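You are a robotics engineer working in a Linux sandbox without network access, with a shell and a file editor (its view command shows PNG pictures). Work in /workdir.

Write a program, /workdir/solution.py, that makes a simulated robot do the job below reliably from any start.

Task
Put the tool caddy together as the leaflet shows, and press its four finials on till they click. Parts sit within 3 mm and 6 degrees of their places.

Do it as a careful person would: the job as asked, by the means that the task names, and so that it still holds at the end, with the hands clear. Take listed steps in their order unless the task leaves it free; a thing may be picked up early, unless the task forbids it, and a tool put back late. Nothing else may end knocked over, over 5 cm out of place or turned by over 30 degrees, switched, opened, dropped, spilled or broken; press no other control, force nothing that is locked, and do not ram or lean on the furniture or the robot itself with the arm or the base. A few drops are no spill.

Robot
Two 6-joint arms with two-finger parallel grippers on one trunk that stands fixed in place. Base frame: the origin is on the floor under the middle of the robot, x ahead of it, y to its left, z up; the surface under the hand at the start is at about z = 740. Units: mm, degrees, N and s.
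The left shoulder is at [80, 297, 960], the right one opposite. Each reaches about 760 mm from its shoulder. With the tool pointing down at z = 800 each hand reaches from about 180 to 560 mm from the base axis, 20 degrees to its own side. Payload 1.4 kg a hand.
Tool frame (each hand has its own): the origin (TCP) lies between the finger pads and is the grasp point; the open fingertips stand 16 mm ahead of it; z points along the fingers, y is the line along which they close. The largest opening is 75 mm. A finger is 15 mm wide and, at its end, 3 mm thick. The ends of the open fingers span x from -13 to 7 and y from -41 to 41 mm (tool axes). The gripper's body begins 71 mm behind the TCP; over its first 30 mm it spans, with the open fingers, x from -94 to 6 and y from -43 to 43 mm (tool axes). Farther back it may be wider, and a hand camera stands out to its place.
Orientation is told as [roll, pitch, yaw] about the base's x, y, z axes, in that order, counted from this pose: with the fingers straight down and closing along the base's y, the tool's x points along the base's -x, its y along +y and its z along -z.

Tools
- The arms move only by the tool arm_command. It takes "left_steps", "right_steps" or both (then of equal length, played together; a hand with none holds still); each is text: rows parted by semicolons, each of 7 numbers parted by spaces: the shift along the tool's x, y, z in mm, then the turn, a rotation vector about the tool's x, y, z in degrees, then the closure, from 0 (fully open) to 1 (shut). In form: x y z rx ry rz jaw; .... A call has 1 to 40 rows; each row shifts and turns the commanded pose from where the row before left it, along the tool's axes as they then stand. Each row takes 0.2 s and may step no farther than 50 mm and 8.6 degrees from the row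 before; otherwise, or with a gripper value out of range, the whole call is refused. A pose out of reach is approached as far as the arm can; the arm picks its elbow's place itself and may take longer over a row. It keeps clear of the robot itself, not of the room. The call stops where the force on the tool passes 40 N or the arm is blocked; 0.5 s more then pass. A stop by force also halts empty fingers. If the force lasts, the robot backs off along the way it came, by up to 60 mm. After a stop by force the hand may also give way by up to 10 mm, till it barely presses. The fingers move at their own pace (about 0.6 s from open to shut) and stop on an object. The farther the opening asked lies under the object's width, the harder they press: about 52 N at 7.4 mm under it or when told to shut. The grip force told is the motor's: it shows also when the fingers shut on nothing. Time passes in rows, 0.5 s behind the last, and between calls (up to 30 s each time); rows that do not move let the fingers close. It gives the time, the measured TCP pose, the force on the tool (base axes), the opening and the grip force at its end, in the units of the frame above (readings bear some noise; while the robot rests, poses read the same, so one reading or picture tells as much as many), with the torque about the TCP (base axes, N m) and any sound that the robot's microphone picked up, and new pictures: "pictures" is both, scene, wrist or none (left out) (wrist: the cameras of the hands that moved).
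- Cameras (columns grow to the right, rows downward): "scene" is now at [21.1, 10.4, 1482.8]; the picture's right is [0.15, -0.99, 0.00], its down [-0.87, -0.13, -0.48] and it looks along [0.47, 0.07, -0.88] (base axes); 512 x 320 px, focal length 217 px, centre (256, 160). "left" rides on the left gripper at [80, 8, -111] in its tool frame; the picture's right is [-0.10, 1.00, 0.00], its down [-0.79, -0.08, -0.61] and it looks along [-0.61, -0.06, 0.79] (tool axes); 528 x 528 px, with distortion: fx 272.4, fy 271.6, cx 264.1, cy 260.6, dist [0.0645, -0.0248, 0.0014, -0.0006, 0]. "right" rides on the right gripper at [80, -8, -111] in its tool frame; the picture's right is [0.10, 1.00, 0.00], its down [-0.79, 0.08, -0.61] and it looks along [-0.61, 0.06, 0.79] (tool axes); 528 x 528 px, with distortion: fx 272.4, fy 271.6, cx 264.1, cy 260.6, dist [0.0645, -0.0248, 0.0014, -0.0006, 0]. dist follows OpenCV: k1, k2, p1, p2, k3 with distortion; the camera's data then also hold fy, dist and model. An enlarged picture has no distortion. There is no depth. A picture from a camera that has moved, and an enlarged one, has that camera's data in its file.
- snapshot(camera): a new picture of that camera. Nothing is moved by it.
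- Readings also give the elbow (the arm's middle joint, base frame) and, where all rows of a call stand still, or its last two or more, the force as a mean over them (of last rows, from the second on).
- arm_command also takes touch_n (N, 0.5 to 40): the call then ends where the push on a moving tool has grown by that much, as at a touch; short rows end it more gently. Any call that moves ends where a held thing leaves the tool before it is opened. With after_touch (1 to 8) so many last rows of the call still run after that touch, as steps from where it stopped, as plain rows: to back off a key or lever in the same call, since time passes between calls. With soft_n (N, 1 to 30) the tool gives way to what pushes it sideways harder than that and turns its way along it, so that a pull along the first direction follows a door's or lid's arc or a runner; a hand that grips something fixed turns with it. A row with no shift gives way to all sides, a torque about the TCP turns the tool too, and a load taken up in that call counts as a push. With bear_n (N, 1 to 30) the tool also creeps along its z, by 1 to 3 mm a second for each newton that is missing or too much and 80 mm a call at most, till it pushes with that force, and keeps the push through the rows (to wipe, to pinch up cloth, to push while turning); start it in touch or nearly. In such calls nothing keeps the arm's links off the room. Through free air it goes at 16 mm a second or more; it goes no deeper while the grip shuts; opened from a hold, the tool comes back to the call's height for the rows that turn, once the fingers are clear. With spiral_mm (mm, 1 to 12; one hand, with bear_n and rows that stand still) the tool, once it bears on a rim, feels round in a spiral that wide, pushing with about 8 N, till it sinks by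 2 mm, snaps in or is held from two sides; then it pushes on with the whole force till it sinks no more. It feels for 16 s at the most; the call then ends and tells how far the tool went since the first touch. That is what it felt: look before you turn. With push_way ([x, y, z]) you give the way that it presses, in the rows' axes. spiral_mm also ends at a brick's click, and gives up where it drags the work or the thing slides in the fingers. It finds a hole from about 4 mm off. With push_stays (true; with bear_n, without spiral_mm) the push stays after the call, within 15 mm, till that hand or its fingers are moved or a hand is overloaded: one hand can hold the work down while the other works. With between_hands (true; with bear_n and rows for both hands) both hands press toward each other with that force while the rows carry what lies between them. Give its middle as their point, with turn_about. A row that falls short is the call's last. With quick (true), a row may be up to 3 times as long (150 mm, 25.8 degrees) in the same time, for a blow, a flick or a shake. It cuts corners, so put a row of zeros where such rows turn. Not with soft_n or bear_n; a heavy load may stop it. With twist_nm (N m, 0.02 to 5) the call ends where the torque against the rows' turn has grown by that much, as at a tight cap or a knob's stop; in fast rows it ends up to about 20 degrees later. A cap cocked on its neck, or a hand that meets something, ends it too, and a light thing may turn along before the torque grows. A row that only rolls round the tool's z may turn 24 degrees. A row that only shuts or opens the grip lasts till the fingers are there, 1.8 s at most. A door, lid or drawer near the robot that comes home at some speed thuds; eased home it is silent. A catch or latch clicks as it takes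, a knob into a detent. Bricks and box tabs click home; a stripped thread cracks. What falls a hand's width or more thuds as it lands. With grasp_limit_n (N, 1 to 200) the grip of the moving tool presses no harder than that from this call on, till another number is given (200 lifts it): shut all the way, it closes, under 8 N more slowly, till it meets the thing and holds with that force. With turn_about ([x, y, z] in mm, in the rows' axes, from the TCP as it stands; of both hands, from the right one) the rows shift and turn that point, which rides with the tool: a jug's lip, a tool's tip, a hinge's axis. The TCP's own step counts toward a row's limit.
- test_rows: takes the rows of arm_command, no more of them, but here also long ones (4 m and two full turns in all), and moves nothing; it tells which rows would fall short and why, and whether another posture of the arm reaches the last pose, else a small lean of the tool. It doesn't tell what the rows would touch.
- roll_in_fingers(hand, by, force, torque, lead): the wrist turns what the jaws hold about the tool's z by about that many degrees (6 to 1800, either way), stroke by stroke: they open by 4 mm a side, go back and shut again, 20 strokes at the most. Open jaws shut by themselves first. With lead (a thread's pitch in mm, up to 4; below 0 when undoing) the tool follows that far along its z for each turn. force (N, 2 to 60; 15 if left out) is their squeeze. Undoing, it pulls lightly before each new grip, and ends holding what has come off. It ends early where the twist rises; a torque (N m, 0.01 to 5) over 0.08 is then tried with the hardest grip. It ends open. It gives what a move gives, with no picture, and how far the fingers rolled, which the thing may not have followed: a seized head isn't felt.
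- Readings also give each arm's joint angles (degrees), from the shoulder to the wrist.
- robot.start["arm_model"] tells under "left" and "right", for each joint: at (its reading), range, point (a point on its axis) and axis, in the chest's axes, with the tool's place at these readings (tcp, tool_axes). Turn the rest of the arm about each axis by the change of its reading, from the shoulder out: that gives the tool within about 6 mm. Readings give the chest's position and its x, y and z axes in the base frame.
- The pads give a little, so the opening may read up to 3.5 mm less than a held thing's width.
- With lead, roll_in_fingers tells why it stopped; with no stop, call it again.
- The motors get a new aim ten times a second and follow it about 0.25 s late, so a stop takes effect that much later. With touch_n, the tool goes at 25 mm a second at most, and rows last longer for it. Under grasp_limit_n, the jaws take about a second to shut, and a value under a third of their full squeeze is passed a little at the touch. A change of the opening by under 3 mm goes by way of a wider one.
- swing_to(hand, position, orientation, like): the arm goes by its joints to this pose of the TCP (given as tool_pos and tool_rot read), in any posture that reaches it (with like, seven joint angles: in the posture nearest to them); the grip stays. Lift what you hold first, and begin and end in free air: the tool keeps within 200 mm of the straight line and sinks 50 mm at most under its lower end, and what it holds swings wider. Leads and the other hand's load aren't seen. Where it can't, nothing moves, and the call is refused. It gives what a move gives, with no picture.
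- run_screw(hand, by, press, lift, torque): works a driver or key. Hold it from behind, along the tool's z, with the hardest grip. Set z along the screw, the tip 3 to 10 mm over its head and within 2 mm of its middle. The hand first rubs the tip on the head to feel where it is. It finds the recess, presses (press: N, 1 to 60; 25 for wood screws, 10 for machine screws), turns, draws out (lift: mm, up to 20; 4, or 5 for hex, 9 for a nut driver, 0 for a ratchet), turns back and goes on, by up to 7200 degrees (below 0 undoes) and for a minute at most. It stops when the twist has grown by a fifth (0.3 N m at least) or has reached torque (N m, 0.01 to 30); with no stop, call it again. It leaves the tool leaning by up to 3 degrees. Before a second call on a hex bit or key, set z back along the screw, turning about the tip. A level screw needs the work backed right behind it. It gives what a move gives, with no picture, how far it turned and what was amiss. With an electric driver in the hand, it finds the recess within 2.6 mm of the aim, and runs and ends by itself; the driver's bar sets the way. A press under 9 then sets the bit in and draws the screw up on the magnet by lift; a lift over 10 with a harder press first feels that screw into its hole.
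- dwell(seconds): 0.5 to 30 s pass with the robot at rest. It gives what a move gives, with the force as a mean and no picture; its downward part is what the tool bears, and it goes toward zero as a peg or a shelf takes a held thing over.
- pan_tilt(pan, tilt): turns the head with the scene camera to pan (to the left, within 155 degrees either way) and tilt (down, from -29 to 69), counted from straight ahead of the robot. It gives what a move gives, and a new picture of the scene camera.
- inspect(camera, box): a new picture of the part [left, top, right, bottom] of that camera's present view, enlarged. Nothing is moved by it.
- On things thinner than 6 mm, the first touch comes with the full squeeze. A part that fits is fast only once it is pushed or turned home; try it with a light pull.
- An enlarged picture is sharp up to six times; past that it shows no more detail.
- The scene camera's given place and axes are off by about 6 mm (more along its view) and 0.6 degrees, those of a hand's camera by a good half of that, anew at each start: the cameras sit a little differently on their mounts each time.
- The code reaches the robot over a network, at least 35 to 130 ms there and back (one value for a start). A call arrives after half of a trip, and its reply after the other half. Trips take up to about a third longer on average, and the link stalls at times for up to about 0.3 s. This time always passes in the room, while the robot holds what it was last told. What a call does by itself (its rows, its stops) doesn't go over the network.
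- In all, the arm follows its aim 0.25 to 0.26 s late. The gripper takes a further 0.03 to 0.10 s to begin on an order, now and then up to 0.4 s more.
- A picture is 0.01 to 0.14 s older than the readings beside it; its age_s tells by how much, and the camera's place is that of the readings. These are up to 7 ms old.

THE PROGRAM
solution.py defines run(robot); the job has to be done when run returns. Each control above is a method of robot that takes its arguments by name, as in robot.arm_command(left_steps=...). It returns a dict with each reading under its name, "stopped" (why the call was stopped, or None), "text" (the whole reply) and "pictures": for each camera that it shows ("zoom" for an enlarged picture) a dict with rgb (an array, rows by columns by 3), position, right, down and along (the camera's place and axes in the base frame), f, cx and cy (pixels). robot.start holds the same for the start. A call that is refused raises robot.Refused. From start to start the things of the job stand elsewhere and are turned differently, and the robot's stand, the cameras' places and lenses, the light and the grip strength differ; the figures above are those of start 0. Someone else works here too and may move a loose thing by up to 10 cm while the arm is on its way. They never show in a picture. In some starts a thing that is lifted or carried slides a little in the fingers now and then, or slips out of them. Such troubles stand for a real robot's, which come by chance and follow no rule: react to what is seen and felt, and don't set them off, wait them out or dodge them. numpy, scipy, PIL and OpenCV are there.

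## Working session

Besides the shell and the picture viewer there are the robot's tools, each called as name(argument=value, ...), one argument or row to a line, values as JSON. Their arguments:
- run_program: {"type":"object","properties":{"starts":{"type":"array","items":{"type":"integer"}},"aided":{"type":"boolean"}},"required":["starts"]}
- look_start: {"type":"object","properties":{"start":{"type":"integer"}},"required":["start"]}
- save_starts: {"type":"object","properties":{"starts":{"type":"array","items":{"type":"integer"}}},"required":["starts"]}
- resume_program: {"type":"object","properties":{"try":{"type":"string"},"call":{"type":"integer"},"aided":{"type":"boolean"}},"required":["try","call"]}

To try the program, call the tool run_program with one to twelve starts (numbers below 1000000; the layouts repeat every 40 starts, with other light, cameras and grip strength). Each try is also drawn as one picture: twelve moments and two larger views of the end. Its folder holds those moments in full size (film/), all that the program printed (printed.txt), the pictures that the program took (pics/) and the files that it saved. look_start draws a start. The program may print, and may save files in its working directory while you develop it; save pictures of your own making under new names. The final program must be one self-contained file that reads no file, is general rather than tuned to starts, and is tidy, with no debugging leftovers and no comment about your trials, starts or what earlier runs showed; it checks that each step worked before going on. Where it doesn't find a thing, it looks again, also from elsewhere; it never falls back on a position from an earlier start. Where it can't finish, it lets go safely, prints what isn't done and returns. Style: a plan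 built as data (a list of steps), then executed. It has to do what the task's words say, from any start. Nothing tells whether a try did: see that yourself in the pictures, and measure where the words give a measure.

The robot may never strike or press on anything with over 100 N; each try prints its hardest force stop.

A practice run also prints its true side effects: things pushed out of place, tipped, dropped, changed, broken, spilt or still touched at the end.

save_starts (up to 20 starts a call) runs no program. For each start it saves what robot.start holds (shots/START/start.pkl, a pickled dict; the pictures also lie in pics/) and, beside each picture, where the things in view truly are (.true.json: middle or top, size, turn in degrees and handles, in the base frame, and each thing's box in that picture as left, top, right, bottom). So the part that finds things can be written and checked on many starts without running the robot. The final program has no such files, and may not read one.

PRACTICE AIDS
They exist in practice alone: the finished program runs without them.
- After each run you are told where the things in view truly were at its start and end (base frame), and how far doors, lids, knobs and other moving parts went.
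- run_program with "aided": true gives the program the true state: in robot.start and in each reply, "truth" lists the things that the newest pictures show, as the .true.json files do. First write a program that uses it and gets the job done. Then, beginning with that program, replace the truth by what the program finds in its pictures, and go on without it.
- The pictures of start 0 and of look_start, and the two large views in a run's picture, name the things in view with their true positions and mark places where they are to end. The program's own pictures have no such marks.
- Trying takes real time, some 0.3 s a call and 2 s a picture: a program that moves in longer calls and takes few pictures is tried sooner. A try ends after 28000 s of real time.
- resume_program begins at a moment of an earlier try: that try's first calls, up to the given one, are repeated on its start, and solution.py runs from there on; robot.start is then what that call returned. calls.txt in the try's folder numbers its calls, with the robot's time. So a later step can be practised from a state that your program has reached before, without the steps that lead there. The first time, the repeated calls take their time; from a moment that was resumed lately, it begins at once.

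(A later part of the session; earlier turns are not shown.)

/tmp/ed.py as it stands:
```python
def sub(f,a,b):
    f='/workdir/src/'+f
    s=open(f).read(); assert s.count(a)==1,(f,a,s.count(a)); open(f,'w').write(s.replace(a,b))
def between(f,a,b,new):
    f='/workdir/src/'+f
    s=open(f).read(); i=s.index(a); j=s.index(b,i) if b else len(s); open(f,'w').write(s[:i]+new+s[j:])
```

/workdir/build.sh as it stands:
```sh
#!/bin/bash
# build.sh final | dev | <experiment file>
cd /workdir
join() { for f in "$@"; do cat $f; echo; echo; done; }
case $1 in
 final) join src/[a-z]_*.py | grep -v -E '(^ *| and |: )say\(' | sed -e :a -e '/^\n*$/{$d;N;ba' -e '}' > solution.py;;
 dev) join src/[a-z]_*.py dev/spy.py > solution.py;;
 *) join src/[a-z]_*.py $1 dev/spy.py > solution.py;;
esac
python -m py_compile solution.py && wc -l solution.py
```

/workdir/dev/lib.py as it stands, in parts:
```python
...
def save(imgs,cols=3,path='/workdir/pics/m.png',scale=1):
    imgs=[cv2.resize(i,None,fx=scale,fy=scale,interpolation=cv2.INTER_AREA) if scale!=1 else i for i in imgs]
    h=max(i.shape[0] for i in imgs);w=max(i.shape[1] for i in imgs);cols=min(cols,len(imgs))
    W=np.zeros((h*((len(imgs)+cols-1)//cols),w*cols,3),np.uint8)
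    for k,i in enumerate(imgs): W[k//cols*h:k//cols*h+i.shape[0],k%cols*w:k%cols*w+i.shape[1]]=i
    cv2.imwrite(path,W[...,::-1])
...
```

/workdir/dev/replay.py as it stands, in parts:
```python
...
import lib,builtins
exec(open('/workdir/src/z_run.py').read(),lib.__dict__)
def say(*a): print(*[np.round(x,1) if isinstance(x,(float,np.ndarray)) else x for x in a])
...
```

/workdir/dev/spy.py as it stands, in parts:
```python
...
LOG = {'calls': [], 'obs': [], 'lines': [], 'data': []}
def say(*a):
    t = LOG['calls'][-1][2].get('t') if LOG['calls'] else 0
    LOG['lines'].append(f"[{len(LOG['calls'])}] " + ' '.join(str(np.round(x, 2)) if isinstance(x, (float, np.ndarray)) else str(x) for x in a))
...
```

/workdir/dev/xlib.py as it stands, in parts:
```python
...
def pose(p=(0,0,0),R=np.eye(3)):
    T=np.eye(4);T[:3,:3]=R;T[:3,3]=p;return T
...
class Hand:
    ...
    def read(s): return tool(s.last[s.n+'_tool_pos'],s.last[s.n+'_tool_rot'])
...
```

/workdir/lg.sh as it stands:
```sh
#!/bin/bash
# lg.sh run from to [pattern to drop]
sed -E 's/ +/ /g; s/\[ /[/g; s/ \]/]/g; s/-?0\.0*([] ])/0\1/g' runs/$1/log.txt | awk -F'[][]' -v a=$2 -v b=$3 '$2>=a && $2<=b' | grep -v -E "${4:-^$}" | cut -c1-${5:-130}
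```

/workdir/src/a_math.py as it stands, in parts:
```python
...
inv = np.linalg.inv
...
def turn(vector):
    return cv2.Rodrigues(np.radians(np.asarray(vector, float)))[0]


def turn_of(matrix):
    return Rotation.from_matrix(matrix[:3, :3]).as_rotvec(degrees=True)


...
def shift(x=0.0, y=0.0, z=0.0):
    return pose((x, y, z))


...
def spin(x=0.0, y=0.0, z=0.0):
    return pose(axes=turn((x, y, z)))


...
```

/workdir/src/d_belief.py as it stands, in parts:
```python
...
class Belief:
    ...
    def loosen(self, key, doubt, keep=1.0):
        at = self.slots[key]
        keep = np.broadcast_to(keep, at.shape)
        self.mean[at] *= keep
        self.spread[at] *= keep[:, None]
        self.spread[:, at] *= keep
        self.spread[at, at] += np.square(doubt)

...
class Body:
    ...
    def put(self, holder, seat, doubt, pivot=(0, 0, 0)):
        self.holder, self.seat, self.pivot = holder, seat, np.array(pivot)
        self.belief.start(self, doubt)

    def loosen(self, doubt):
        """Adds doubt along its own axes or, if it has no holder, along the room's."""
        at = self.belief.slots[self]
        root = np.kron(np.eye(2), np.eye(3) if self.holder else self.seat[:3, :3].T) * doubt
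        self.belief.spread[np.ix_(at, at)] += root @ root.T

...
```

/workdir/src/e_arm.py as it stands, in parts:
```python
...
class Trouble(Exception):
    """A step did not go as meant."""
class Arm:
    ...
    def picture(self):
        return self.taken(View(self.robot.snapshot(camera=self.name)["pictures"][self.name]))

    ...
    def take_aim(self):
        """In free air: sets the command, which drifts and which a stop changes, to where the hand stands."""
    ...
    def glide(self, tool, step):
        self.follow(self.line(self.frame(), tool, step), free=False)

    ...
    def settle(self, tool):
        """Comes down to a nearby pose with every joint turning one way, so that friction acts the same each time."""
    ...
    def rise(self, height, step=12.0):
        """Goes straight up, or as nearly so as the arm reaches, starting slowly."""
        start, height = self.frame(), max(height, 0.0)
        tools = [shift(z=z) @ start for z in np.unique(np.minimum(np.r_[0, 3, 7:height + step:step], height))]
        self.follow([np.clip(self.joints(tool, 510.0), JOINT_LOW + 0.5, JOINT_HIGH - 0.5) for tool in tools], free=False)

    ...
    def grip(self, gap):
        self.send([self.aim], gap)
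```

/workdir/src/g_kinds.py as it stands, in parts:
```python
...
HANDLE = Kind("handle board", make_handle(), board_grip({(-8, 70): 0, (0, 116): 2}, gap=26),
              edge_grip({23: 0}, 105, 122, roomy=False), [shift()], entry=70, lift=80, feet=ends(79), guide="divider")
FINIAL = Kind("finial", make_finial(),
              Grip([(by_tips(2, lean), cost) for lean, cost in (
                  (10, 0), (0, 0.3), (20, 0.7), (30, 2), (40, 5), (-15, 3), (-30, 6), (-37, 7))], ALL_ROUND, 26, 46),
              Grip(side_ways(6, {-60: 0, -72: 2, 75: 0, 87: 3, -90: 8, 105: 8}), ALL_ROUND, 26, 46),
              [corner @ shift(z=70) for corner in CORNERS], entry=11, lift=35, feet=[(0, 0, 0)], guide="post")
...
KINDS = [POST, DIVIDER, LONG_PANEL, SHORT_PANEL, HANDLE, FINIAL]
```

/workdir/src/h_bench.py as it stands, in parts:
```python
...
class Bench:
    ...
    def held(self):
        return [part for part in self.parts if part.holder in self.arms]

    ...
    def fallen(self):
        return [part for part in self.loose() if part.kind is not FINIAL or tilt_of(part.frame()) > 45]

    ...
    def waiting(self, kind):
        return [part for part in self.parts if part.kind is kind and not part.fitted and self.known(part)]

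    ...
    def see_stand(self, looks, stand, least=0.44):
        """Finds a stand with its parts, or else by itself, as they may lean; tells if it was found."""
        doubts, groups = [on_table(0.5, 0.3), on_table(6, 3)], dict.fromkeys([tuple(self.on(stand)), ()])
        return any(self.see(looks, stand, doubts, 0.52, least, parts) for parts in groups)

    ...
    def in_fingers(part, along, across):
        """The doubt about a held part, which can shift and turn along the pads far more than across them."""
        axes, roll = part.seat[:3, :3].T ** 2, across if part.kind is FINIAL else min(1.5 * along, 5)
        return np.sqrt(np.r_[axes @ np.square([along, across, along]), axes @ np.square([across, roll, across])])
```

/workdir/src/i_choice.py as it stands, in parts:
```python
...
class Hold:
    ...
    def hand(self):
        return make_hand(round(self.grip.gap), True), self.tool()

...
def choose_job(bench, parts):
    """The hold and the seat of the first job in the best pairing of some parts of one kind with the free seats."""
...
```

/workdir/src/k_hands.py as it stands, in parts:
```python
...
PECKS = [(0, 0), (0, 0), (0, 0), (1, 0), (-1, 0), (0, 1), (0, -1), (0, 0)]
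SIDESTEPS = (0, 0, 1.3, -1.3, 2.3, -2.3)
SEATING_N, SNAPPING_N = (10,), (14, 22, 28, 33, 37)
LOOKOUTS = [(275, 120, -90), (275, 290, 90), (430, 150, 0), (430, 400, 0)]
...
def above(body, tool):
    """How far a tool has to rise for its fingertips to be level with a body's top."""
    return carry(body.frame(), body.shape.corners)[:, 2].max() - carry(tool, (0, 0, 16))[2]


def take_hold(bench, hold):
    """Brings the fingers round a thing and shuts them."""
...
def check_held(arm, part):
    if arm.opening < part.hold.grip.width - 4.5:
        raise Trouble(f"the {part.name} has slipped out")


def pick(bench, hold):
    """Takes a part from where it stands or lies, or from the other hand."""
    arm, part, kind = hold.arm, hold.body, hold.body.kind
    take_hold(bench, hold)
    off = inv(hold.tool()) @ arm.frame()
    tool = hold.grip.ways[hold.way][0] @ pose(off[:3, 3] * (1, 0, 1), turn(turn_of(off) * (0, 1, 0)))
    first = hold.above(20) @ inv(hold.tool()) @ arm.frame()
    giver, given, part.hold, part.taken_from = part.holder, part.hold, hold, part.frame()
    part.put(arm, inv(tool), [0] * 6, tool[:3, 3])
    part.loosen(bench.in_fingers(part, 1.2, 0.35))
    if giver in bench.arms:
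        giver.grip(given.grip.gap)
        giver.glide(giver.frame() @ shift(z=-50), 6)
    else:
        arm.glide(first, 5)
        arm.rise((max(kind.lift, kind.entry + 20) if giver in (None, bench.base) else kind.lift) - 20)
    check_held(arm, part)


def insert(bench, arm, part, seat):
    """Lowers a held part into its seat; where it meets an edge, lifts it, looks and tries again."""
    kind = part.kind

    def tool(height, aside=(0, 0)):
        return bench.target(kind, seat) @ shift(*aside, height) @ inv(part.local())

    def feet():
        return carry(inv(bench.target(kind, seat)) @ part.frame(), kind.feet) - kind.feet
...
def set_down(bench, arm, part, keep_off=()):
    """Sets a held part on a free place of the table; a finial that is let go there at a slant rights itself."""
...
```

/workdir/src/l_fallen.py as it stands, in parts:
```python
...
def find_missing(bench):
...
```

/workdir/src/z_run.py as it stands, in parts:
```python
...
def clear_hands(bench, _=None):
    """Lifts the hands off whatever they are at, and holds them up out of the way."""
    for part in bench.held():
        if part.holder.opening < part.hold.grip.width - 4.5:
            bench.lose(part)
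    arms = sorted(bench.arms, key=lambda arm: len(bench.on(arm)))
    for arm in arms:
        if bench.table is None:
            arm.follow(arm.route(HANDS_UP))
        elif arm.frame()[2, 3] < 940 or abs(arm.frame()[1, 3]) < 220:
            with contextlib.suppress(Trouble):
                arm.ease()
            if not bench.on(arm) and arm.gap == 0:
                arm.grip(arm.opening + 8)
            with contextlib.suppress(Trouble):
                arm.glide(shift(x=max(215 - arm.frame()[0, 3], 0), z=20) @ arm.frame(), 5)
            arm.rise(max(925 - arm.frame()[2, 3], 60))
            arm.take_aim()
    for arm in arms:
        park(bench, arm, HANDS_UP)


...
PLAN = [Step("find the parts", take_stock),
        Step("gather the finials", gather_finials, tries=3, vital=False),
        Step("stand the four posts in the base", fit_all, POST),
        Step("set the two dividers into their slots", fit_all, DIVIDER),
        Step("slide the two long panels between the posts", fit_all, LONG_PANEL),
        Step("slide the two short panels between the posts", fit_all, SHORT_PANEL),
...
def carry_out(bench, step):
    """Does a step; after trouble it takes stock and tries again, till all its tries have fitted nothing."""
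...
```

```bash
cd /workdir; cat > /tmp/e5.py <<'E'
exec(open('/tmp/ed.py').read())
between('k_hands.py','def pick(bench, hold):','def insert(bench', '''def lift_out(bench, arm, part, stand, first):
    """Lifts a gripped part by way of a first pose. A board that leans in its slot jams and takes the rack along,
    so it is righted first; if the rack has not stayed, it is set back and lifted at another tilt."""
    kind, frame, gripped = part.kind, part.frame(), arm.frame()
    lean = np.degrees(np.arcsin(frame[2, 1])) if stand else 0
    for tilt in TILTS:
        righting = frame @ spin(x=tilt - lean) @ inv(frame)
        if tilt or abs(lean) > 2:
            arm.glide(righting @ gripped, 5)
        arm.glide(righting @ first, 5)
        arm.rise((max(kind.lift, kind.entry + 20) if stand in (None, bench.base) else kind.lift) - 20)
        check_held(arm, part)
        say('lifted', tilt, lean, arm.reply[arm.name + '_ft_torque'])
        if stand is not bench.panel_rack or bench.see_stand({arm.camera: [arm.picture()]}, stand):
            return
    raise Trouble(f"the {stand.name} has not stayed in its place")


def pick(bench, hold):
    """Takes a part from where it stands or lies, or from the other hand."""
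    arm, part = hold.arm, hold.body
    take_hold(bench, hold)
    off = inv(hold.tool()) @ arm.frame()
    tool = hold.grip.ways[hold.way][0] @ pose(off[:3, 3] * (1, 0, 1), turn(turn_of(off) * (0, 1, 0)))
    first = hold.above(20) @ inv(hold.tool()) @ arm.frame()
    giver, given, part.hold, part.taken_from = part.holder, part.hold, hold, part.frame()
    part.put(arm, inv(tool), [0] * 6, tool[:3, 3])
    part.loosen(bench.in_fingers(part, 1.2, 0.35))
    if giver in bench.arms:
        giver.grip(given.grip.gap)
        giver.glide(giver.frame() @ shift(z=-50), 6)
        check_held(arm, part)
    else:
        lift_out(bench, arm, part, giver, first)


''')
sub('k_hands.py','SIDESTEPS = (0, 0, 1.3, -1.3, 2.3, -2.3)\n','SIDESTEPS, TILTS = (0, 0, 1.3, -1.3, 2.3, -2.3), (0, 3, -3)\n')
sub('z_run.py','''    for part in bench.held():
        if part.kind is FINIAL:
            set_down(bench, part.holder, part)
    find_missing(bench)''','''    for part in bench.held():
        if part.kind is FINIAL:
            set_down(bench, part.holder, part)
    for part in bench.fallen():
        part.last_seen = part.frame()
    find_missing(bench)''')
E
python /tmp/e5.py; cat /tmp/x1.py; echo ------; cat /tmp/x2.py; sed -n 478,496p runs/032_start299/calls.txt | cut -c1-120; cat src/c_vision.py | head -70
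```

```text
PLAN = PLAN[:2]
MOST_CALLS = 220
------
import pickle, os
MOST_STOCKS = 9
WHICH = {0: [300, 260, 976, 261, -70, 996], 1: [340, 197, 956, 282, -426, 952], 2: [294, 560, 958, 322, -84, 957], 3: [278, 438, 954, 338, -203, 957], 4: [310, 120, 958, 311, -116, 958], 5: [261, 299, 1027, 305, -382, 954], 6: [318, 234, 956, 316, -103, 957], 7: [319, 106, 956, 303, -134, 1004], 8: [300, 150, 1005, 323, -92, 957], 9: [375, 234, 957, 264, -57, 957], 10: [251, 100, 1017, 310, -117, 958], 11: [283, 568, 959, 315, -103, 977], 12: [307, 126, 957, 248, -477, 980], 13: [306, 126, 957, 291, -160, 989], 14: [237, 492, 1014, 321, -83, 958], 15: [308, 122, 957, 304, -130, 980], 16: [344, 196, 957, 271, -450, 954], 17: [300, 150, 999, 319, -88, 958], 18: [306, 132, 957, 314, -109, 988], 19: [355, 170, 958, 398, -300, 955]}
# per start: parts (kind name, ordinal) to let fall, and where
SCRIPTS = {0: 'p1 p2r d1 l1r', 1: 'p2 p4 d1r s1r', 5: 'p3 d1 h1r', 7: 'p4 d1 d2', 11: 'd1 d2 l1', 9: 'd2 l1 l2', 12: 'd2 l1', 13: 'l1 l2 s1',
           14: 'l2 s1 f1', 16: 's1 s2 f1 f2', 17: 'h1 f1 f2 f3', 19: 'h1 f1 f2 f3'}
STATE = dict(counts={}, script=[], rs=np.random.default_rng(1), n=0)
def dump(bench, tag, extra):
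    class P(pickle.Pickler):
        def persistent_id(self, o):
            if isinstance(o, Spy): return 'robot'
            if isinstance(o, Kind): return 'kind:' + o.name
            if isinstance(o, type) and globals().get(o.__name__) is o and o.__name__ != 'Rotation': return 'class:' + o.__name__
    for arm in bench.arms: arm.reply = {k: v for k, v in arm.reply.items() if k != 'pictures'}
    P(open(tag + '.pkl', 'wb')).dump((bench, extra))
class Dropped(Exception): pass
def sample(bench, arm, part, tag):
    last = part.frame()
    arm.grip(0)
    bench.parts.remove(part)
    walls = bench.walls
    clear_hands(bench)
    point = np.r_[last[:2, 3], 775]
    views = {'head': bench.head_picture(bench.overview, point + np.array(box(-150, 150, -190, 190, 0, 0)))}
    bench.see_stand({bench.head: [views['head']]}, bench.base)
    for each in bench.arms:
        side = SIDE[each.name]
        options = np.array(list(itertools.product((160, 200, 240, 280), (480, 400, 320, 240), (1030, 1080, 1130), (40, 60, 80))))
        tools = np.array([each.aimed(np.array([x, side * y, z]), -side * yaw, point) for x, y, z, yaw in options])
        best = np.argmax(np.minimum(each.room(tools), 6) + options @ (0, -0.015, 0.01, -0.005))
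        park(bench, each, each.near(tools[best]))
    for each in bench.arms:
        views[each.name + '_wide'] = each.picture()
        bench.see_stand({each.camera: [views[each.name + '_wide']]}, bench.base)
        views[each.name] = each.close_up(point, 240)
        bench.see_stand({each.camera: [views[each.name]]}, bench.base)
    for v in views.values(): v._strength = {}
    truth = LOG['calls'][-1][2].get('truth')
    dump(bench, tag, dict(views=views, last=last, part=part, truth=truth))
    say('SAMPLE', tag, last[:3, 3])
_insert = insert
def insert(bench, arm, part, seat):
    key = part.name[0]
    STATE['counts'][key] = STATE['counts'].get(key, 0) + 1
    tag = key + str(STATE['counts'][key])
    if tag in STATE['script'] or tag + 'r' in STATE['script']:
        rs = STATE['rs']
        if tag in STATE['script']:
            goal = bench.target(part.kind, seat) @ shift(z=part.kind.entry + 45) @ inv(part.local())
            travel(bench, arm, shift(*rs.normal(size=2) * 14, 12) @ goal)
        else:
            goal = shift(*rs.normal(size=2) * 14, 15) @ arm.frame()
            tag += 'r'
        with contextlib.suppress(Trouble):
            arm.follow(arm.line(arm.frame(), goal, 6), gap=min(part.kind.grip.width + 14, 75), free=False)
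        sample(bench, arm, part, tag)
        STATE['script'].remove(tag)
        if not STATE['script']: raise Enough()
        raise Dropped()
    _insert(bench, arm, part, seat)
_fit_all = fit_all
def fit_all2(bench, kind):
    while bench.waiting(kind) and bench.free_seats(kind):
        try: _fit_all(bench, kind)
        except Dropped: pass
        except Trouble as t:
            if 'not to be seen' not in str(t): raise
_choose_job = choose_job
for step in PLAN:
    if step.action is _fit_all: step.action, step.tries = fit_all2, 2
def search_finials(bench, wanted): pass
_run0 = run
def run(robot):
    here = np.array(list(robot.start['left_tool_pos']) + list(robot.start['right_tool_pos']))
    s = min(WHICH, key=lambda k: norm(here - WHICH[k]))
    STATE['script'], STATE['rs'] = SCRIPTS[s].split(), np.random.default_rng(s)
    print(os.getcwd(), s)
    _run0(robot)
478 949.3 s arm_command
479 949.4 s snapshot
480 950.4 s inspect
481 954.8 s arm_command
482 954.9 s snapshot
483 955.8 s inspect
484 964.0 s arm_command
485 964.1 s snapshot
486 969.1 s arm_command
487 971.3 s arm_command
488 971.3 s snapshot
489 976.2 s arm_command
490 977.4 s arm_command
491 978.4 s arm_command
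492 980.8 s arm_command
493 983.2 s arm_command
494 989.7 s arm_command
495 989.8 s snapshot
496 994.1 s snapshot
# ----------------------------------------------------------------------------
# Fitting the parts' edges to pictures
# ----------------------------------------------------------------------------

GAMMA = 1.9


class View:
    """One picture with its camera; `frame` is where the camera is believed to be."""

    def __init__(self, picture):
        self.rgb = picture["rgb"].astype(np.float32)
        self.f = np.array([picture["f"], picture.get("fy", picture["f"])])
        self.centre = np.array([picture["cx"], picture["cy"]]) - 0.5
        self.dist = picture.get("dist")
        axes = np.array([picture["right"], picture["down"], picture["along"]]).T
        self.frame = pose(picture["position"], Rotation.from_matrix(axes).as_matrix())
        self.size = np.array(self.rgb.shape[1::-1])
        self.level = self.rgb / max(np.percentile(self.rgb.mean(2), 70), 30.0)
        self.light = cv2.GaussianBlur(self.level ** GAMMA, (0, 0), 0.6)
        self._strength = {}

    def pixels(self, points):
        local = (points - self.frame[:3, 3]) @ self.frame[:3, :3]
        xy = local[..., :2] / np.maximum(local[..., 2:], 1e-3)
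        if self.dist is not None:
            k1, k2, p1, p2 = self.dist[:4]
            x, y = xy[..., 0], xy[..., 1]
            r2 = np.minimum(x * x + y * y, 2.5)
            grow = 1 + r2 * (k1 + k2 * r2)
            xy = np.stack([x * grow + 2 * p1 * x * y + p2 * (r2 + 2 * x * x),
                           y * grow + 2 * p2 * x * y + p1 * (r2 + 2 * y * y)], -1)
        return xy * self.f + self.centre

    def on_level(self, pixels, z):
        """Where the rays through these pixels meet the level plane at height z."""
        xy = (np.asarray(pixels, float).reshape(-1, 2) - self.centre) / self.f
        if self.dist is not None:
            xy = cv2.undistortPoints(xy[:, None], np.eye(3), np.asarray(self.dist, float))[:, 0]
        rays = np.c_[xy, np.ones(len(xy))] @ self.frame[:3, :3].T
        return self.frame[:3, 3] + rays * ((z - self.frame[2, 3]) / np.minimum(rays[:, 2:], -1e-6))

    def inside(self, pixels, margin=3):
        return ((pixels >= margin) & (pixels <= self.size - 1 - margin)).all(-1)

    def colours(self, pixels):
        grid = np.ascontiguousarray(pixels.reshape(len(pixels), -1, 2), np.float32)
        found = cv2.remap(self.light, grid, None, cv2.INTER_CUBIC, borderMode=cv2.BORDER_REPLICATE)
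        return found.reshape(pixels.shape[:-1] + (-1,))

    def edges(self):
        """For eight directions, how much of an edge there is at each pixel."""
        soft = cv2.GaussianBlur(np.sqrt(self.level) * 110, (0, 0), 0.9)
        gx, gy = (cv2.Sobel(soft, cv2.CV_32F, dx, 1 - dx, scale=0.125) for dx in (1, 0))
        xx, xy, yy = (gx * gx).sum(2), (gx * gy).sum(2), (gy * gy).sum(2)
        maps = [np.sqrt(np.maximum(xx * c * c + 2 * xy * c * s + yy * s * s, 0))
                for c, s in ((np.cos(a), np.sin(a)) for a in np.arange(8) * np.pi / 8)]
        maps = [np.maximum(maps[k] - 1.5 * maps[(k + 4) % 8], 0) ** 2 for k in range(8)]
        return [(m / (m + 12.0)).astype(np.float32) for m in maps]

    def strength(self, spread):
        """The same within `spread` pixels."""
        if spread not in self._strength:
            disc = cv2.getStructuringElement(cv2.MORPH_ELLIPSE, (2 * int(spread / 2 + 0.5) + 1,) * 2)
            maps = np.array([cv2.GaussianBlur(cv2.dilate(m, disc), (0, 0), spread / 2) for m in self.edges])
            maps[:, [0, -1]] = maps[:, :, [0, -1]] = 0.15
            self._strength[spread] = maps
        return self._strength[spread]
```

```bash
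cd /workdir; cat > /tmp/x5.py <<'E'
MOST_STOCKS, MOST_CALLS = 3, 120
_lift_out = lift_out
def lift_out(bench, arm, part, stand, first):
    global TILTS
    lean = np.degrees(np.arcsin(part.frame()[2, 1]))
    TILTS = (lean + 1.5 * np.sign(lean), 0.01, 3)
    _lift_out(bench, arm, part, stand, first)
def run(robot):
    r = robot.arm_command(left_steps='0 0 0 0 0 0 0;0 0 0 0 0 0 0;0 0 0 0 0 0 0', right_steps='0 0 0 0 0 0 0;0 0 0 0 0 0 0;0 0 0 0 0 0 0')
    r = dict(robot.dwell(seconds=1))
    r['pictures'] = {c: robot.snapshot(camera=c)['pictures'][c] for c in ('left', 'right')}
    robot.start = r
    bench = Bench(robot)
    for arm in bench.arms: arm.take_aim()
    for kind in KINDS[:4]:
        for part, seat in zip([p for p in bench.parts if p.kind is kind], kind.seats):
            part.put(bench.base, seat, (0.4, 0.4, 0.2, 0.4, 0.4, 0.6)); part.fitted = True
    print(carry_out(bench, PLAN[0]))
    print(carry_out(bench, PLAN[6]))
E
./build.sh /tmp/x5.py
```

```text
2396 solution.py
```

resume_program(
  try="032_start299",
  call=481,
)

```text
start 299: the program ran to its end; ended at 1047 s after 65 calls; force stops 1, the hardest at 40 N; side effects: none; picture: runs/033_start299/film.png
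truly, at the start (base frame, mm): caddy base middle [281.0, 77.0, 748.0], turned -64.0 degrees; grooved post middle [382.0, -124.0, 793.0], turned -77.0 degrees; grooved post middle [395.0, -181.0, 793.0], turned -167.0 degrees; grooved post middle [407.0, -237.0, 793.0], turned 13.0 degrees; grooved post middle [420.0, -294.0, 793.0], turned -77.0 degrees; cross divider middle [176.0, 304.0, 777.0], turned -77.0 degrees; short panel middle [258.0, 323.0, 781.0], turned -77.0 degrees; long panel middle [340.0, 341.0, 781.0], turned -77.0 degrees; cross divider middle [217.0, 313.0, 777.0], turned -77.0 degrees; short panel middle [299.0, 332.0, 781.0], turned -77.0 degrees; long panel middle [381.0, 351.0, 781.0], turned -77.0 degrees; handle board middle [422.0, 360.0, 807.0], turned -77.0 degrees; turned finial middle [501.0, -172.0, 753.0], turned 179.0 degrees; turned finial middle [247.0, -231.0, 753.0], turned -179.0 degrees; turned finial middle [296.0, -134.0, 753.0], turned -149.0 degrees; turned finial middle [343.0, -387.0, 753.0], turned 17.0 degrees
truly, at the end (base frame, mm): caddy base middle [313.0, 44.0, 748.0], turned -63.0 degrees; grooved post middle [303.0, -54.0, 789.0], turned 27.0 degrees; grooved post middle [398.0, -7.0, 789.0], turned 116.0 degrees; grooved post middle [323.0, 142.0, 789.0], turned -153.0 degrees; grooved post middle [229.0, 94.0, 789.0], turned -63.0 degrees; cross divider middle [297.0, 75.0, 779.0], turned 27.0 degrees; short panel middle [269.0, 117.0, 803.0], turned 82.0 degrees; long panel middle [205.0, -4.0, 751.0], turned -75.0 degrees; cross divider middle [322.0, 25.0, 779.0], turned 27.0 degrees; short panel middle [336.0, 83.0, 824.0], turned 14.0 degrees; long panel middle [360.0, 68.0, 791.0], turned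 -64.0 degrees; handle board middle [470.0, 369.0, 807.0], turned -77.0 degrees; turned finial middle [501.0, -172.0, 753.0], turned 179.0 degrees; turned finial middle [247.0, -231.0, 753.0], turned -179.0 degrees; turned finial middle [296.0, -134.0, 753.0], turned -149.0 degrees; turned finial middle [343.0, -387.0, 753.0], turned 17.0 degrees
True
Trouble in the step 'set the handle board into the dividers': the divider is not where it was.
Trouble in the step 'set the handle board into the dividers': matmul: Input operand 0 does not have enough dimensions (has 0, gufunc core with signature (n?,k),(k,m?)->(n?,m?) requires 1).
Trouble in the step 'set the handle board into the dividers': matmul: Input operand 0 does not have enough dimensions (has 0, gufunc core with signature (n?,k),(k,m?)->(n?,m?) requires 1).
Trouble in the step 'set the handle board into the dividers': matmul: Input operand 0 does not have enough dimensions (has 0, gufunc core with signature (n?,k),(k,m?)->(n?,m?) requires 1).
ENOUGH
real 134 s, calls 65
```

```bash
cd /workdir; cat > /tmp/x5.py <<'E'
MOST_STOCKS, MOST_CALLS = 3, 120
_lift_out = lift_out
def lift_out(bench, arm, part, stand, first):
    global TILTS
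    gripped = arm.frame()
    for t in (-8, 8):
        TILTS = (t, 0.01, 3)
        n = len(LOG['calls'])
        _lift_out(bench, arm, part, stand, first)
        if len(LOG['calls']) > n + 5: break
        arm.settle(shift(z=22) @ gripped)
        arm.glide(gripped, 4)
        say('back', (inv(gripped) @ arm.frame())[:3, 3])
def run(robot):
    r = robot.arm_command(left_steps='0 0 0 0 0 0 0;0 0 0 0 0 0 0;0 0 0 0 0 0 0', right_steps='0 0 0 0 0 0 0;0 0 0 0 0 0 0;0 0 0 0 0 0 0')
    r = dict(robot.dwell(seconds=1))
    r['pictures'] = {c: robot.snapshot(camera=c)['pictures'][c] for c in ('left', 'right')}
    robot.start = r
    bench = Bench(robot)
    for arm in bench.arms: arm.take_aim()
    for kind in KINDS[:4]:
        for part, seat in zip([p for p in bench.parts if p.kind is kind], kind.seats):
            part.put(bench.base, seat, (0.4, 0.4, 0.2, 0.4, 0.4, 0.6)); part.fitted = True
    print(carry_out(bench, PLAN[0]))
    bench.walls = []
    hold, seat = choose_job(bench, bench.waiting(HANDLE))
    pick(bench, hold)
E
./build.sh /tmp/x5.py
```

```text
2404 solution.py
```

resume_program(
  try="032_start299",
  call=481,
)

```text
start 299: the program ran to its end; ended at 1008 s after 33 calls; force stops 0; side effects: cd grip is still touched; picture: runs/034_start299/film.png
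truly, at the start (base frame, mm): caddy base middle [281.0, 77.0, 748.0], turned -64.0 degrees; grooved post middle [382.0, -124.0, 793.0], turned -77.0 degrees; grooved post middle [395.0, -181.0, 793.0], turned -167.0 degrees; grooved post middle [407.0, -237.0, 793.0], turned 13.0 degrees; grooved post middle [420.0, -294.0, 793.0], turned -77.0 degrees; cross divider middle [176.0, 304.0, 777.0], turned -77.0 degrees; short panel middle [258.0, 323.0, 781.0], turned -77.0 degrees; long panel middle [340.0, 341.0, 781.0], turned -77.0 degrees; cross divider middle [217.0, 313.0, 777.0], turned -77.0 degrees; short panel middle [299.0, 332.0, 781.0], turned -77.0 degrees; long panel middle [381.0, 351.0, 781.0], turned -77.0 degrees; handle board middle [422.0, 360.0, 807.0], turned -77.0 degrees; turned finial middle [501.0, -172.0, 753.0], turned 179.0 degrees; turned finial middle [247.0, -231.0, 753.0], turned -179.0 degrees; turned finial middle [296.0, -134.0, 753.0], turned -149.0 degrees; turned finial middle [343.0, -387.0, 753.0], turned 17.0 degrees
truly, at the end (base frame, mm): caddy base middle [313.0, 44.0, 748.0], turned -63.0 degrees; grooved post middle [303.0, -54.0, 789.0], turned 27.0 degrees; grooved post middle [398.0, -7.0, 789.0], turned 116.0 degrees; grooved post middle [323.0, 142.0, 789.0], turned -153.0 degrees; grooved post middle [229.0, 94.0, 789.0], turned -63.0 degrees; cross divider middle [297.0, 75.0, 779.0], turned 27.0 degrees; short panel middle [269.0, 117.0, 803.0], turned 82.0 degrees; long panel middle [205.0, -4.0, 751.0], turned -75.0 degrees; cross divider middle [322.0, 25.0, 779.0], turned 27.0 degrees; short panel middle [336.0, 83.0, 824.0], turned 14.0 degrees; long panel middle [360.0, 68.0, 791.0], turned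 -64.0 degrees; handle board middle [477.0, 373.0, 885.0], turned -78.0 degrees; turned finial middle [501.0, -172.0, 753.0], turned 179.0 degrees; turned finial middle [247.0, -231.0, 753.0], turned -179.0 degrees; turned finial middle [296.0, -134.0, 753.0], turned -149.0 degrees; panel rack middle [361.0, 347.0, 750.0], turned -78.0 degrees
True
real 65 s, calls 33
```

```bash
cd /workdir; ./lg.sh 034_start299 0 200; ls runs/034_start299/pics
```

```text
[4] obs0 l fingers s=0.90 [1.2 -0.2 -0.1] [-0.1 -0.1 0] 0.1s
[4] obs1 r fingers s=0.84 [0.9 -2.6 5.1] [0.3 0.1 0] 0.1s
[14] obs2 h base s=0.58 [0.8 4.5 11.6] [-0.7 -0.7 0.9] 0.4s
[14] obs3 h base s=0.58 [-0.8 -4.5 11.5] [0.7 0.7 0.9] 0.4s
[15] obs4 h panel rack s=0.60 [11.2 -5.4 -0.3] [0 0 -0.6] 0.2s
[15] obs5 h panel rack s=0.45 [-12.5 10.9 -0.2] [0 0 -0.6] 0.2s
[16] obs6 h post rack s=0.79 [1.7 1.1 -0.4] [0 -0.1 0] 0.1s
[16] obs7 h post rack s=0.79 [-1.7 -1.1 -0.4] [0 0.1 0] 0.1s
[16] base [323.32 55.56 756.] -62.75
[16] panel rack [360.56 354.32 760] -76.48
[16] post rack [414.13 -196.56 760] -75.94
[16] finial [351.47 -373.72 740] 0.0
[16] finial [512.12 -160 740] 0.0
[16] finial [305.29 -121.1 740] 0.0
[16] finial [255.67 -218.29 740] 0.0
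[19] obs8 l panel rack s=0.39 [0 0 0] [0 0 0] 0.3s
[19] obs9 l panel rack s=0.40 [0 0 0] [0 0 0] 0.2s
[19] obs10 l panel rack s=0.85 [13.1 -5.4 -1.9] [1.5 -0.6 0.9] 0.2s
[19] obs11 l handle board s=0.37 [0.2 0.8 -0.4] [-1.8 0 -0.3] 0.1s
[19] obs12 l handle board s=0.73 [0.8 0.6 -0.8] [6.3 -0.2 0] 0.2s
[22] obs13 l panel rack s=0.68 [0.8 -0.1 0.5] [0.1 0.3 -0.2] 0.2s
[22] obs14 l handle board s=0.58 [-0.1 0.1 0.2] [0 0.2 -0.1] 0.1s
[22] pre-grasp 0 [2.95 -0.29 2.34]
[23] down [-1.33 0.19 0.03] [0.22 -0.21 0.2]
[25] opening 5.2
[28] lifted -8 6.24 [0.16, -0.27, 0.05]
[29] obs15 l panel rack s=0.18 [0 0 0] [0 0 0] 0.1s
[29] obs16 l panel rack s=0.24 [0 0 0] [0 0 0] 0.1s
[32] lifted 0.01 6.24 [0.09, -0.05, 0.05]
[33] obs17 l panel rack s=0.73 [-3. 8.7 1.8] [1.1 0.1 -0.4] 0.2s
538_left.json
538_left.png
539_right.json
539_right.png
544_scene.json
544_scene.png
545_zoom.json
545_zoom.png
546_zoom.json
546_zoom.png
547_zoom.json
547_zoom.png
548_zoom.json
548_zoom.png
549_zoom.json
549_zoom.png
550_zoom.json
550_zoom.png
551_zoom.json
551_zoom.png
554_left.json
554_left.png
557_left.json
557_left.png
564_left.json
564_left.png
568_left.json
568_left.png
```

```bash
cd /workdir; python -c "
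from PIL import Image
ims=[Image.open(f'runs/034_start299/pics/{n}_left.png') for n in (557,564,568)]
o=Image.new('RGB',(528*3,528))
for k,i in enumerate(ims): o.paste(i,(528*k,0))
o.resize((1188,396)).save('/tmp/jam.png')"
```

```text
(no output)
```

View /tmp/jam.png

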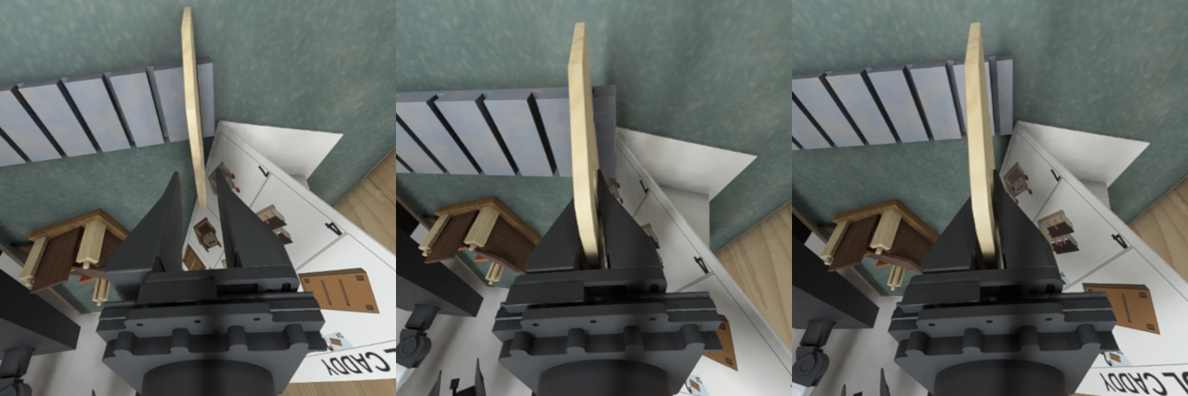

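```bash
cd /workdir; ./lg.sh 032_start299 218 250 'haul' 150; grep -h "JOB divider" runs/032_*/log.txt | sed -E 's/ +/ /g' | cut -c1-120;  ./lg.sh 032_start299 336 378 'haul|obs' 150
```

```text
[218] obs100 r base s=0.64 [0.1 0.4 0] [0 0 0.1] 0.6s
[218] obs101 l+r divider s=0.60 [0.3 0 -0.2] [-0.1 0 0.4] 0.3s
[218] slack [0.25 -0.02 -0.17 -0.15 -0.03 0.37]
[218] JOB divider 9.56 left [276.75 326.63 746.] [-12. 0 52.] lean 12.0 [-28. 0 -7.]
[220] obs102 l panel rack s=0.60 [-0.9 1.1 0.7] [0.2 0 0.1] 0.6s
[220] obs103 l divider s=0.64 [0.2 -0.3 0] [0.2 -0.1 0] 0.3s
[223] obs104 l panel rack s=0.59 [0.4 0.4 -0.3] [-0.1 0 -0.1] 0.6s
[223] obs105 l divider s=0.59 [0.1 -0.1 0] [0 -0.1 0.2] 0.3s
[223] pre-grasp 0 [-0.12 -0.02 -1.32]
[224] down [0.5 -0.7 1.15] [0.16 0.22 -0.59]
[226] opening 4.9
[231] obs106 l base s=0.70 [0 0 -0.1] [0 -0.1 -0.1] 0.9s
[232] obs107 r base s=0.67 [0.2 0.2 0] [0 0 0.1] 0.6s
[233] obs108 r base s=0.67 [0 0 0.2] [-0.1 0 0] 0.7s
[233] obs109 l+r divider s=0.59 [-1.2 0.4 -6.1] [0.2 1.3 0.6] 0.8s
[233] obs110 l+r divider s=0.59 [-1.2 0.4 -6.1] [0.2 1.2 0.6] 0.9s
[233] feet 2 [-1.3 -2. 48.26 -1.33 -0.41 46.43] held [-0.18 0.12 -5.63 0.22 1.25 0.56]
[235] settled (0, 0) [-0.1 1.21 13.26 -0.1 1.57 13.1]
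[237] settled (0, 0) [-0.01 0.62 12.78 -0.01 0.6 12.79]
[239] obs111 l base s=0.64 [-0.1 0.1 0] [-0.1 0 0.1] 2.4s
[240] obs112 r base s=0.69 [0.1 -0.2 0.1] [0 0 -0.1] 0.7s
[240] obs113 l+r divider s=0.54 [0.4 0.1 -0.1] [0.1 -0.1 0] 0.4s
[240] obs114 l+r divider s=0.57 [0.6 0 -0.5] [-0.2 0 0.4] 1.4s
[240] feet 2 [0.22 0.92 12.45 0.22 0.93 12.42] held [0.16 0.18 -5.82 0.29 1.14 0.58]
[241] lower -7.0 [0.39 0.07 -0.53 0.39 -0.19 -0.13] 6.2
[242] push 10 [0.18 2.31 1.29 0.23 -0.22 0.04] [1.7, -1.9, 8.7] [0.16, -0.09, -0.01] ['t:480.9']
[242] pushed [-0.42 0.59 -0.6 -0.42 0.34 -0.54] 4.8
[243] eased [0.95 0.26 0.55 0.95 -0.04 0.95]
[248] obs115 l base s=0.61 [0 -1.1 0.7] [0.1 0 -0.1] 0.9s
[249] obs116 r base s=0.59 [0.2 0.5 0] [0 0 0.1] 0.7s
[249] obs117 l+r divider s=0.13 [0 0 0] [0 0 0] 0.5s
[249] obs118 l+r divider s=0.71 [0.1 -1.7 0.4] [-15.9 0.2 0.5] 0.8s
[249] slack [0.1 -1.73 0.4 -15.94 0.17 0.55]
[249] TROUBLE the divider does not sit right 
[214] JOB divider 12.44 left [359.7 387.76 746. ] [14. 0. 44.] lean 12.0 [-28. 0. -7.]
[246] JOB divider 9.84 left [402.11 385.03 746. ] [-12. 0. 52.] lean 12.0 [28. 0. -7.]
[178] JOB divider 12.7 left [340.78 412.26 746. ] [14. 0. 44.] lean 12.0 [-28. 0. -7.]
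[212] JOB divider 10.2 left [382.47 402.97 746. ] [-12. 0. 52.] lean 12.0 [28. 0. -7.]
[170] JOB divider 12.28 left [491.14 233.91 746. ] [14. 0. 44.] lean 12.0 [28. 0. -7.]
[208] JOB divider 9.59 left [530.82 238.55 746. ] [-12. 0. 52.] lean 12.0 [-28. 0. -7.]
[188] JOB divider 12.44 left [353.86 294.75 746. ] [14. 0. 44.] lean 12.0 [-28. 0. -7.]
[217] JOB divider 9.8 left [394.67 298.72 746. ] [-12. 0. 52.] lean 12.0 [28. 0. -7.]
[153] JOB divider 12.49 left [361.25 303.41 746. ] [14. 0. 44.] lean 12.0 [28. 0. -7.]
[183] JOB divider 9.92 left [403.4 297.92 746. ] [-12. 0. 52.] lean 12.0 [-28. 0. -7.]
[218] JOB divider 12.48 left [361.8 382.78 746. ] [14. 0. 44.] lean 12.0 [-28. 0. -7.]
[254] JOB divider 10.2 left [401.3 375.89 746. ] [-12. 0. 52.] lean 12.0 [28. 0. -7.]
[147] JOB divider 12.59 left [372.5 402.85 746. ] [14. 0. 44.] lean 12.0 [28. 0. -7.]
[179] JOB divider 10.07 left [411.29 386.06 746. ] [-12. 0. 52.] lean 12.0 [-28. 0. -7.]
[171] JOB divider 12.15 left [259.96 276.48 746. ] [14. 0. 44.] lean 12.0 [28. 0. -7.]
[200] JOB divider 9.95 left [299.97 288.97 746. ] [-12. 0. 52.] lean 12.0 [-28. 0. -7.]
[203] JOB divider 12.46 left [357.64 308.19 746. ] [14. 0. 44.] lean 12.0 [28. 0. -7.]
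[237] JOB divider 9.84 left [397.82 312.47 746. ] [-12. 0. 52.] lean 12.0 [-28. 0. -7.]
[198] JOB divider 12.7 left [350.53 393.31 746. ] [14. 0. 44.] lean 12.0 [28. 0. -7.]
[227] JOB divider 9.98 left [386.44 373.39 746. ] [-12. 0. 52.] lean 12.0 [-28. 0. -7.]
[250] JOB divider 12.46 left [299.57 325.58 746. ] [14. 0. 44.] lean 12.0 [-28. 0. -7.]
[280] JOB divider 10.07 left [339.44 320.05 746. ] [-12. 0. 52.] lean 12.0 [28. 0. -7.]
[181] JOB divider 9.88 left [235.73 318.64 746. ] [14. 0. 44.] lean 0.0 [28. 0. -7.]
[218] JOB divider 9.56 left [276.75 326.63 746. ] [-12. 0. 52.] lean 12.0 [-28. 0. -7.]
[269] JOB divider 2.47 left [325.84 22.26 749.4 ] [14. 0. 44.] lean 12.0 [-28. 0. -7.]
[336] slack [-0.44 -1.03 -0.75 -0.8 -0.05 -0.02]
[336] JOB long panel 3.47 left [440.48 362.77 746.] [-10 0 64.] lean 12.0 [0 -53. 0]
[341] pre-grasp 0 [1.15 0.34 -1.28]
[342] down [1.63 -2.34 1.59] [0.32 0.49 -0.56]
[344] opening 5.1
[350] feet 2 [-5.63 1.91 119.71 -6.53 -0.31 103.23] held [0.97 -0.19 -11.91 -0.46 5.82 -0.08]
[352] settled (0, 0) [0.49 -0.74 87.13 0.49 -0.27 86.71]
[355] feet 2 [0.05 0.55 86.73 0.04 1.89 86.87] held [0.52 -0.16 -12.27 -0.29 5.64 0.02]
[357] settled (0, 0) [-0.89 -0.48 86.74 -0.89 0.46 86.39]
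[360] feet 2 [-0.79 -0.57 86.86 -0.79 0.6 86.48] held [0.5 -0.14 -12.31 -0.21 5.63 0.05]
[361] lower 71.0 [0.5 -1.17 70.9 0.5 -0.95 70.85] 2.1
[362] lower 59.0 [-0.03 -0.43 59.69 -0.04 0.35 59.66] 2.2
[365] feet 2 [0.01 -0.7 60.23 0 -0.25 59.26] held [0.44 -0.14 -12.53 -0.13 5.85 0.06]
[366] lower 47.0 [0.94 -0.53 48.09 0.94 -0.61 48.32] 2.1
[367] lower 35.0 [-0.03 -0.06 35.84 -0.03 0.52 36.18] 2.4
[368] lower 23.0 [1.2 -1.51 25.17 1.2 -1.81 25.3] 2.6
[369] lower 11.0 [-1.15 0.65 11.84 -1.15 1.41 11.73] 1.9
[370] lower -7.0 [0.75 -1.51 -1.34 0.75 -1.96 -0.6] 7.1
[371] push 10 [0.22 2.12 1.59 1.96 0.34 0.13] [0.9, -0.2, 7.7] [-0.02, -0.02, 0.01] ['t:733.0']
[371] pushed [-0.66 -0.94 -1.36 -0.66 -0.85 -1.15] 5.2
[372] eased [0.52 -0.86 -0.23 0.52 -0.96 0.5]
[378] slack [0.41 -0.02 -0.38 -0.01 -0.19 0.14]
[378] JOB short panel 12.19 left [357.82 344.13 745.99] [0 0 52.] lean 12.0 [-83. 0 0]
```

```bash
cd /workdir; echo "MOST_STOCKS, MOST_CALLS = 6, 950" > /tmp/x6.py; ./build.sh /tmp/x6.py; rm -rf src_035; cp -r src src_035
```

```text
2378 solution.py
```

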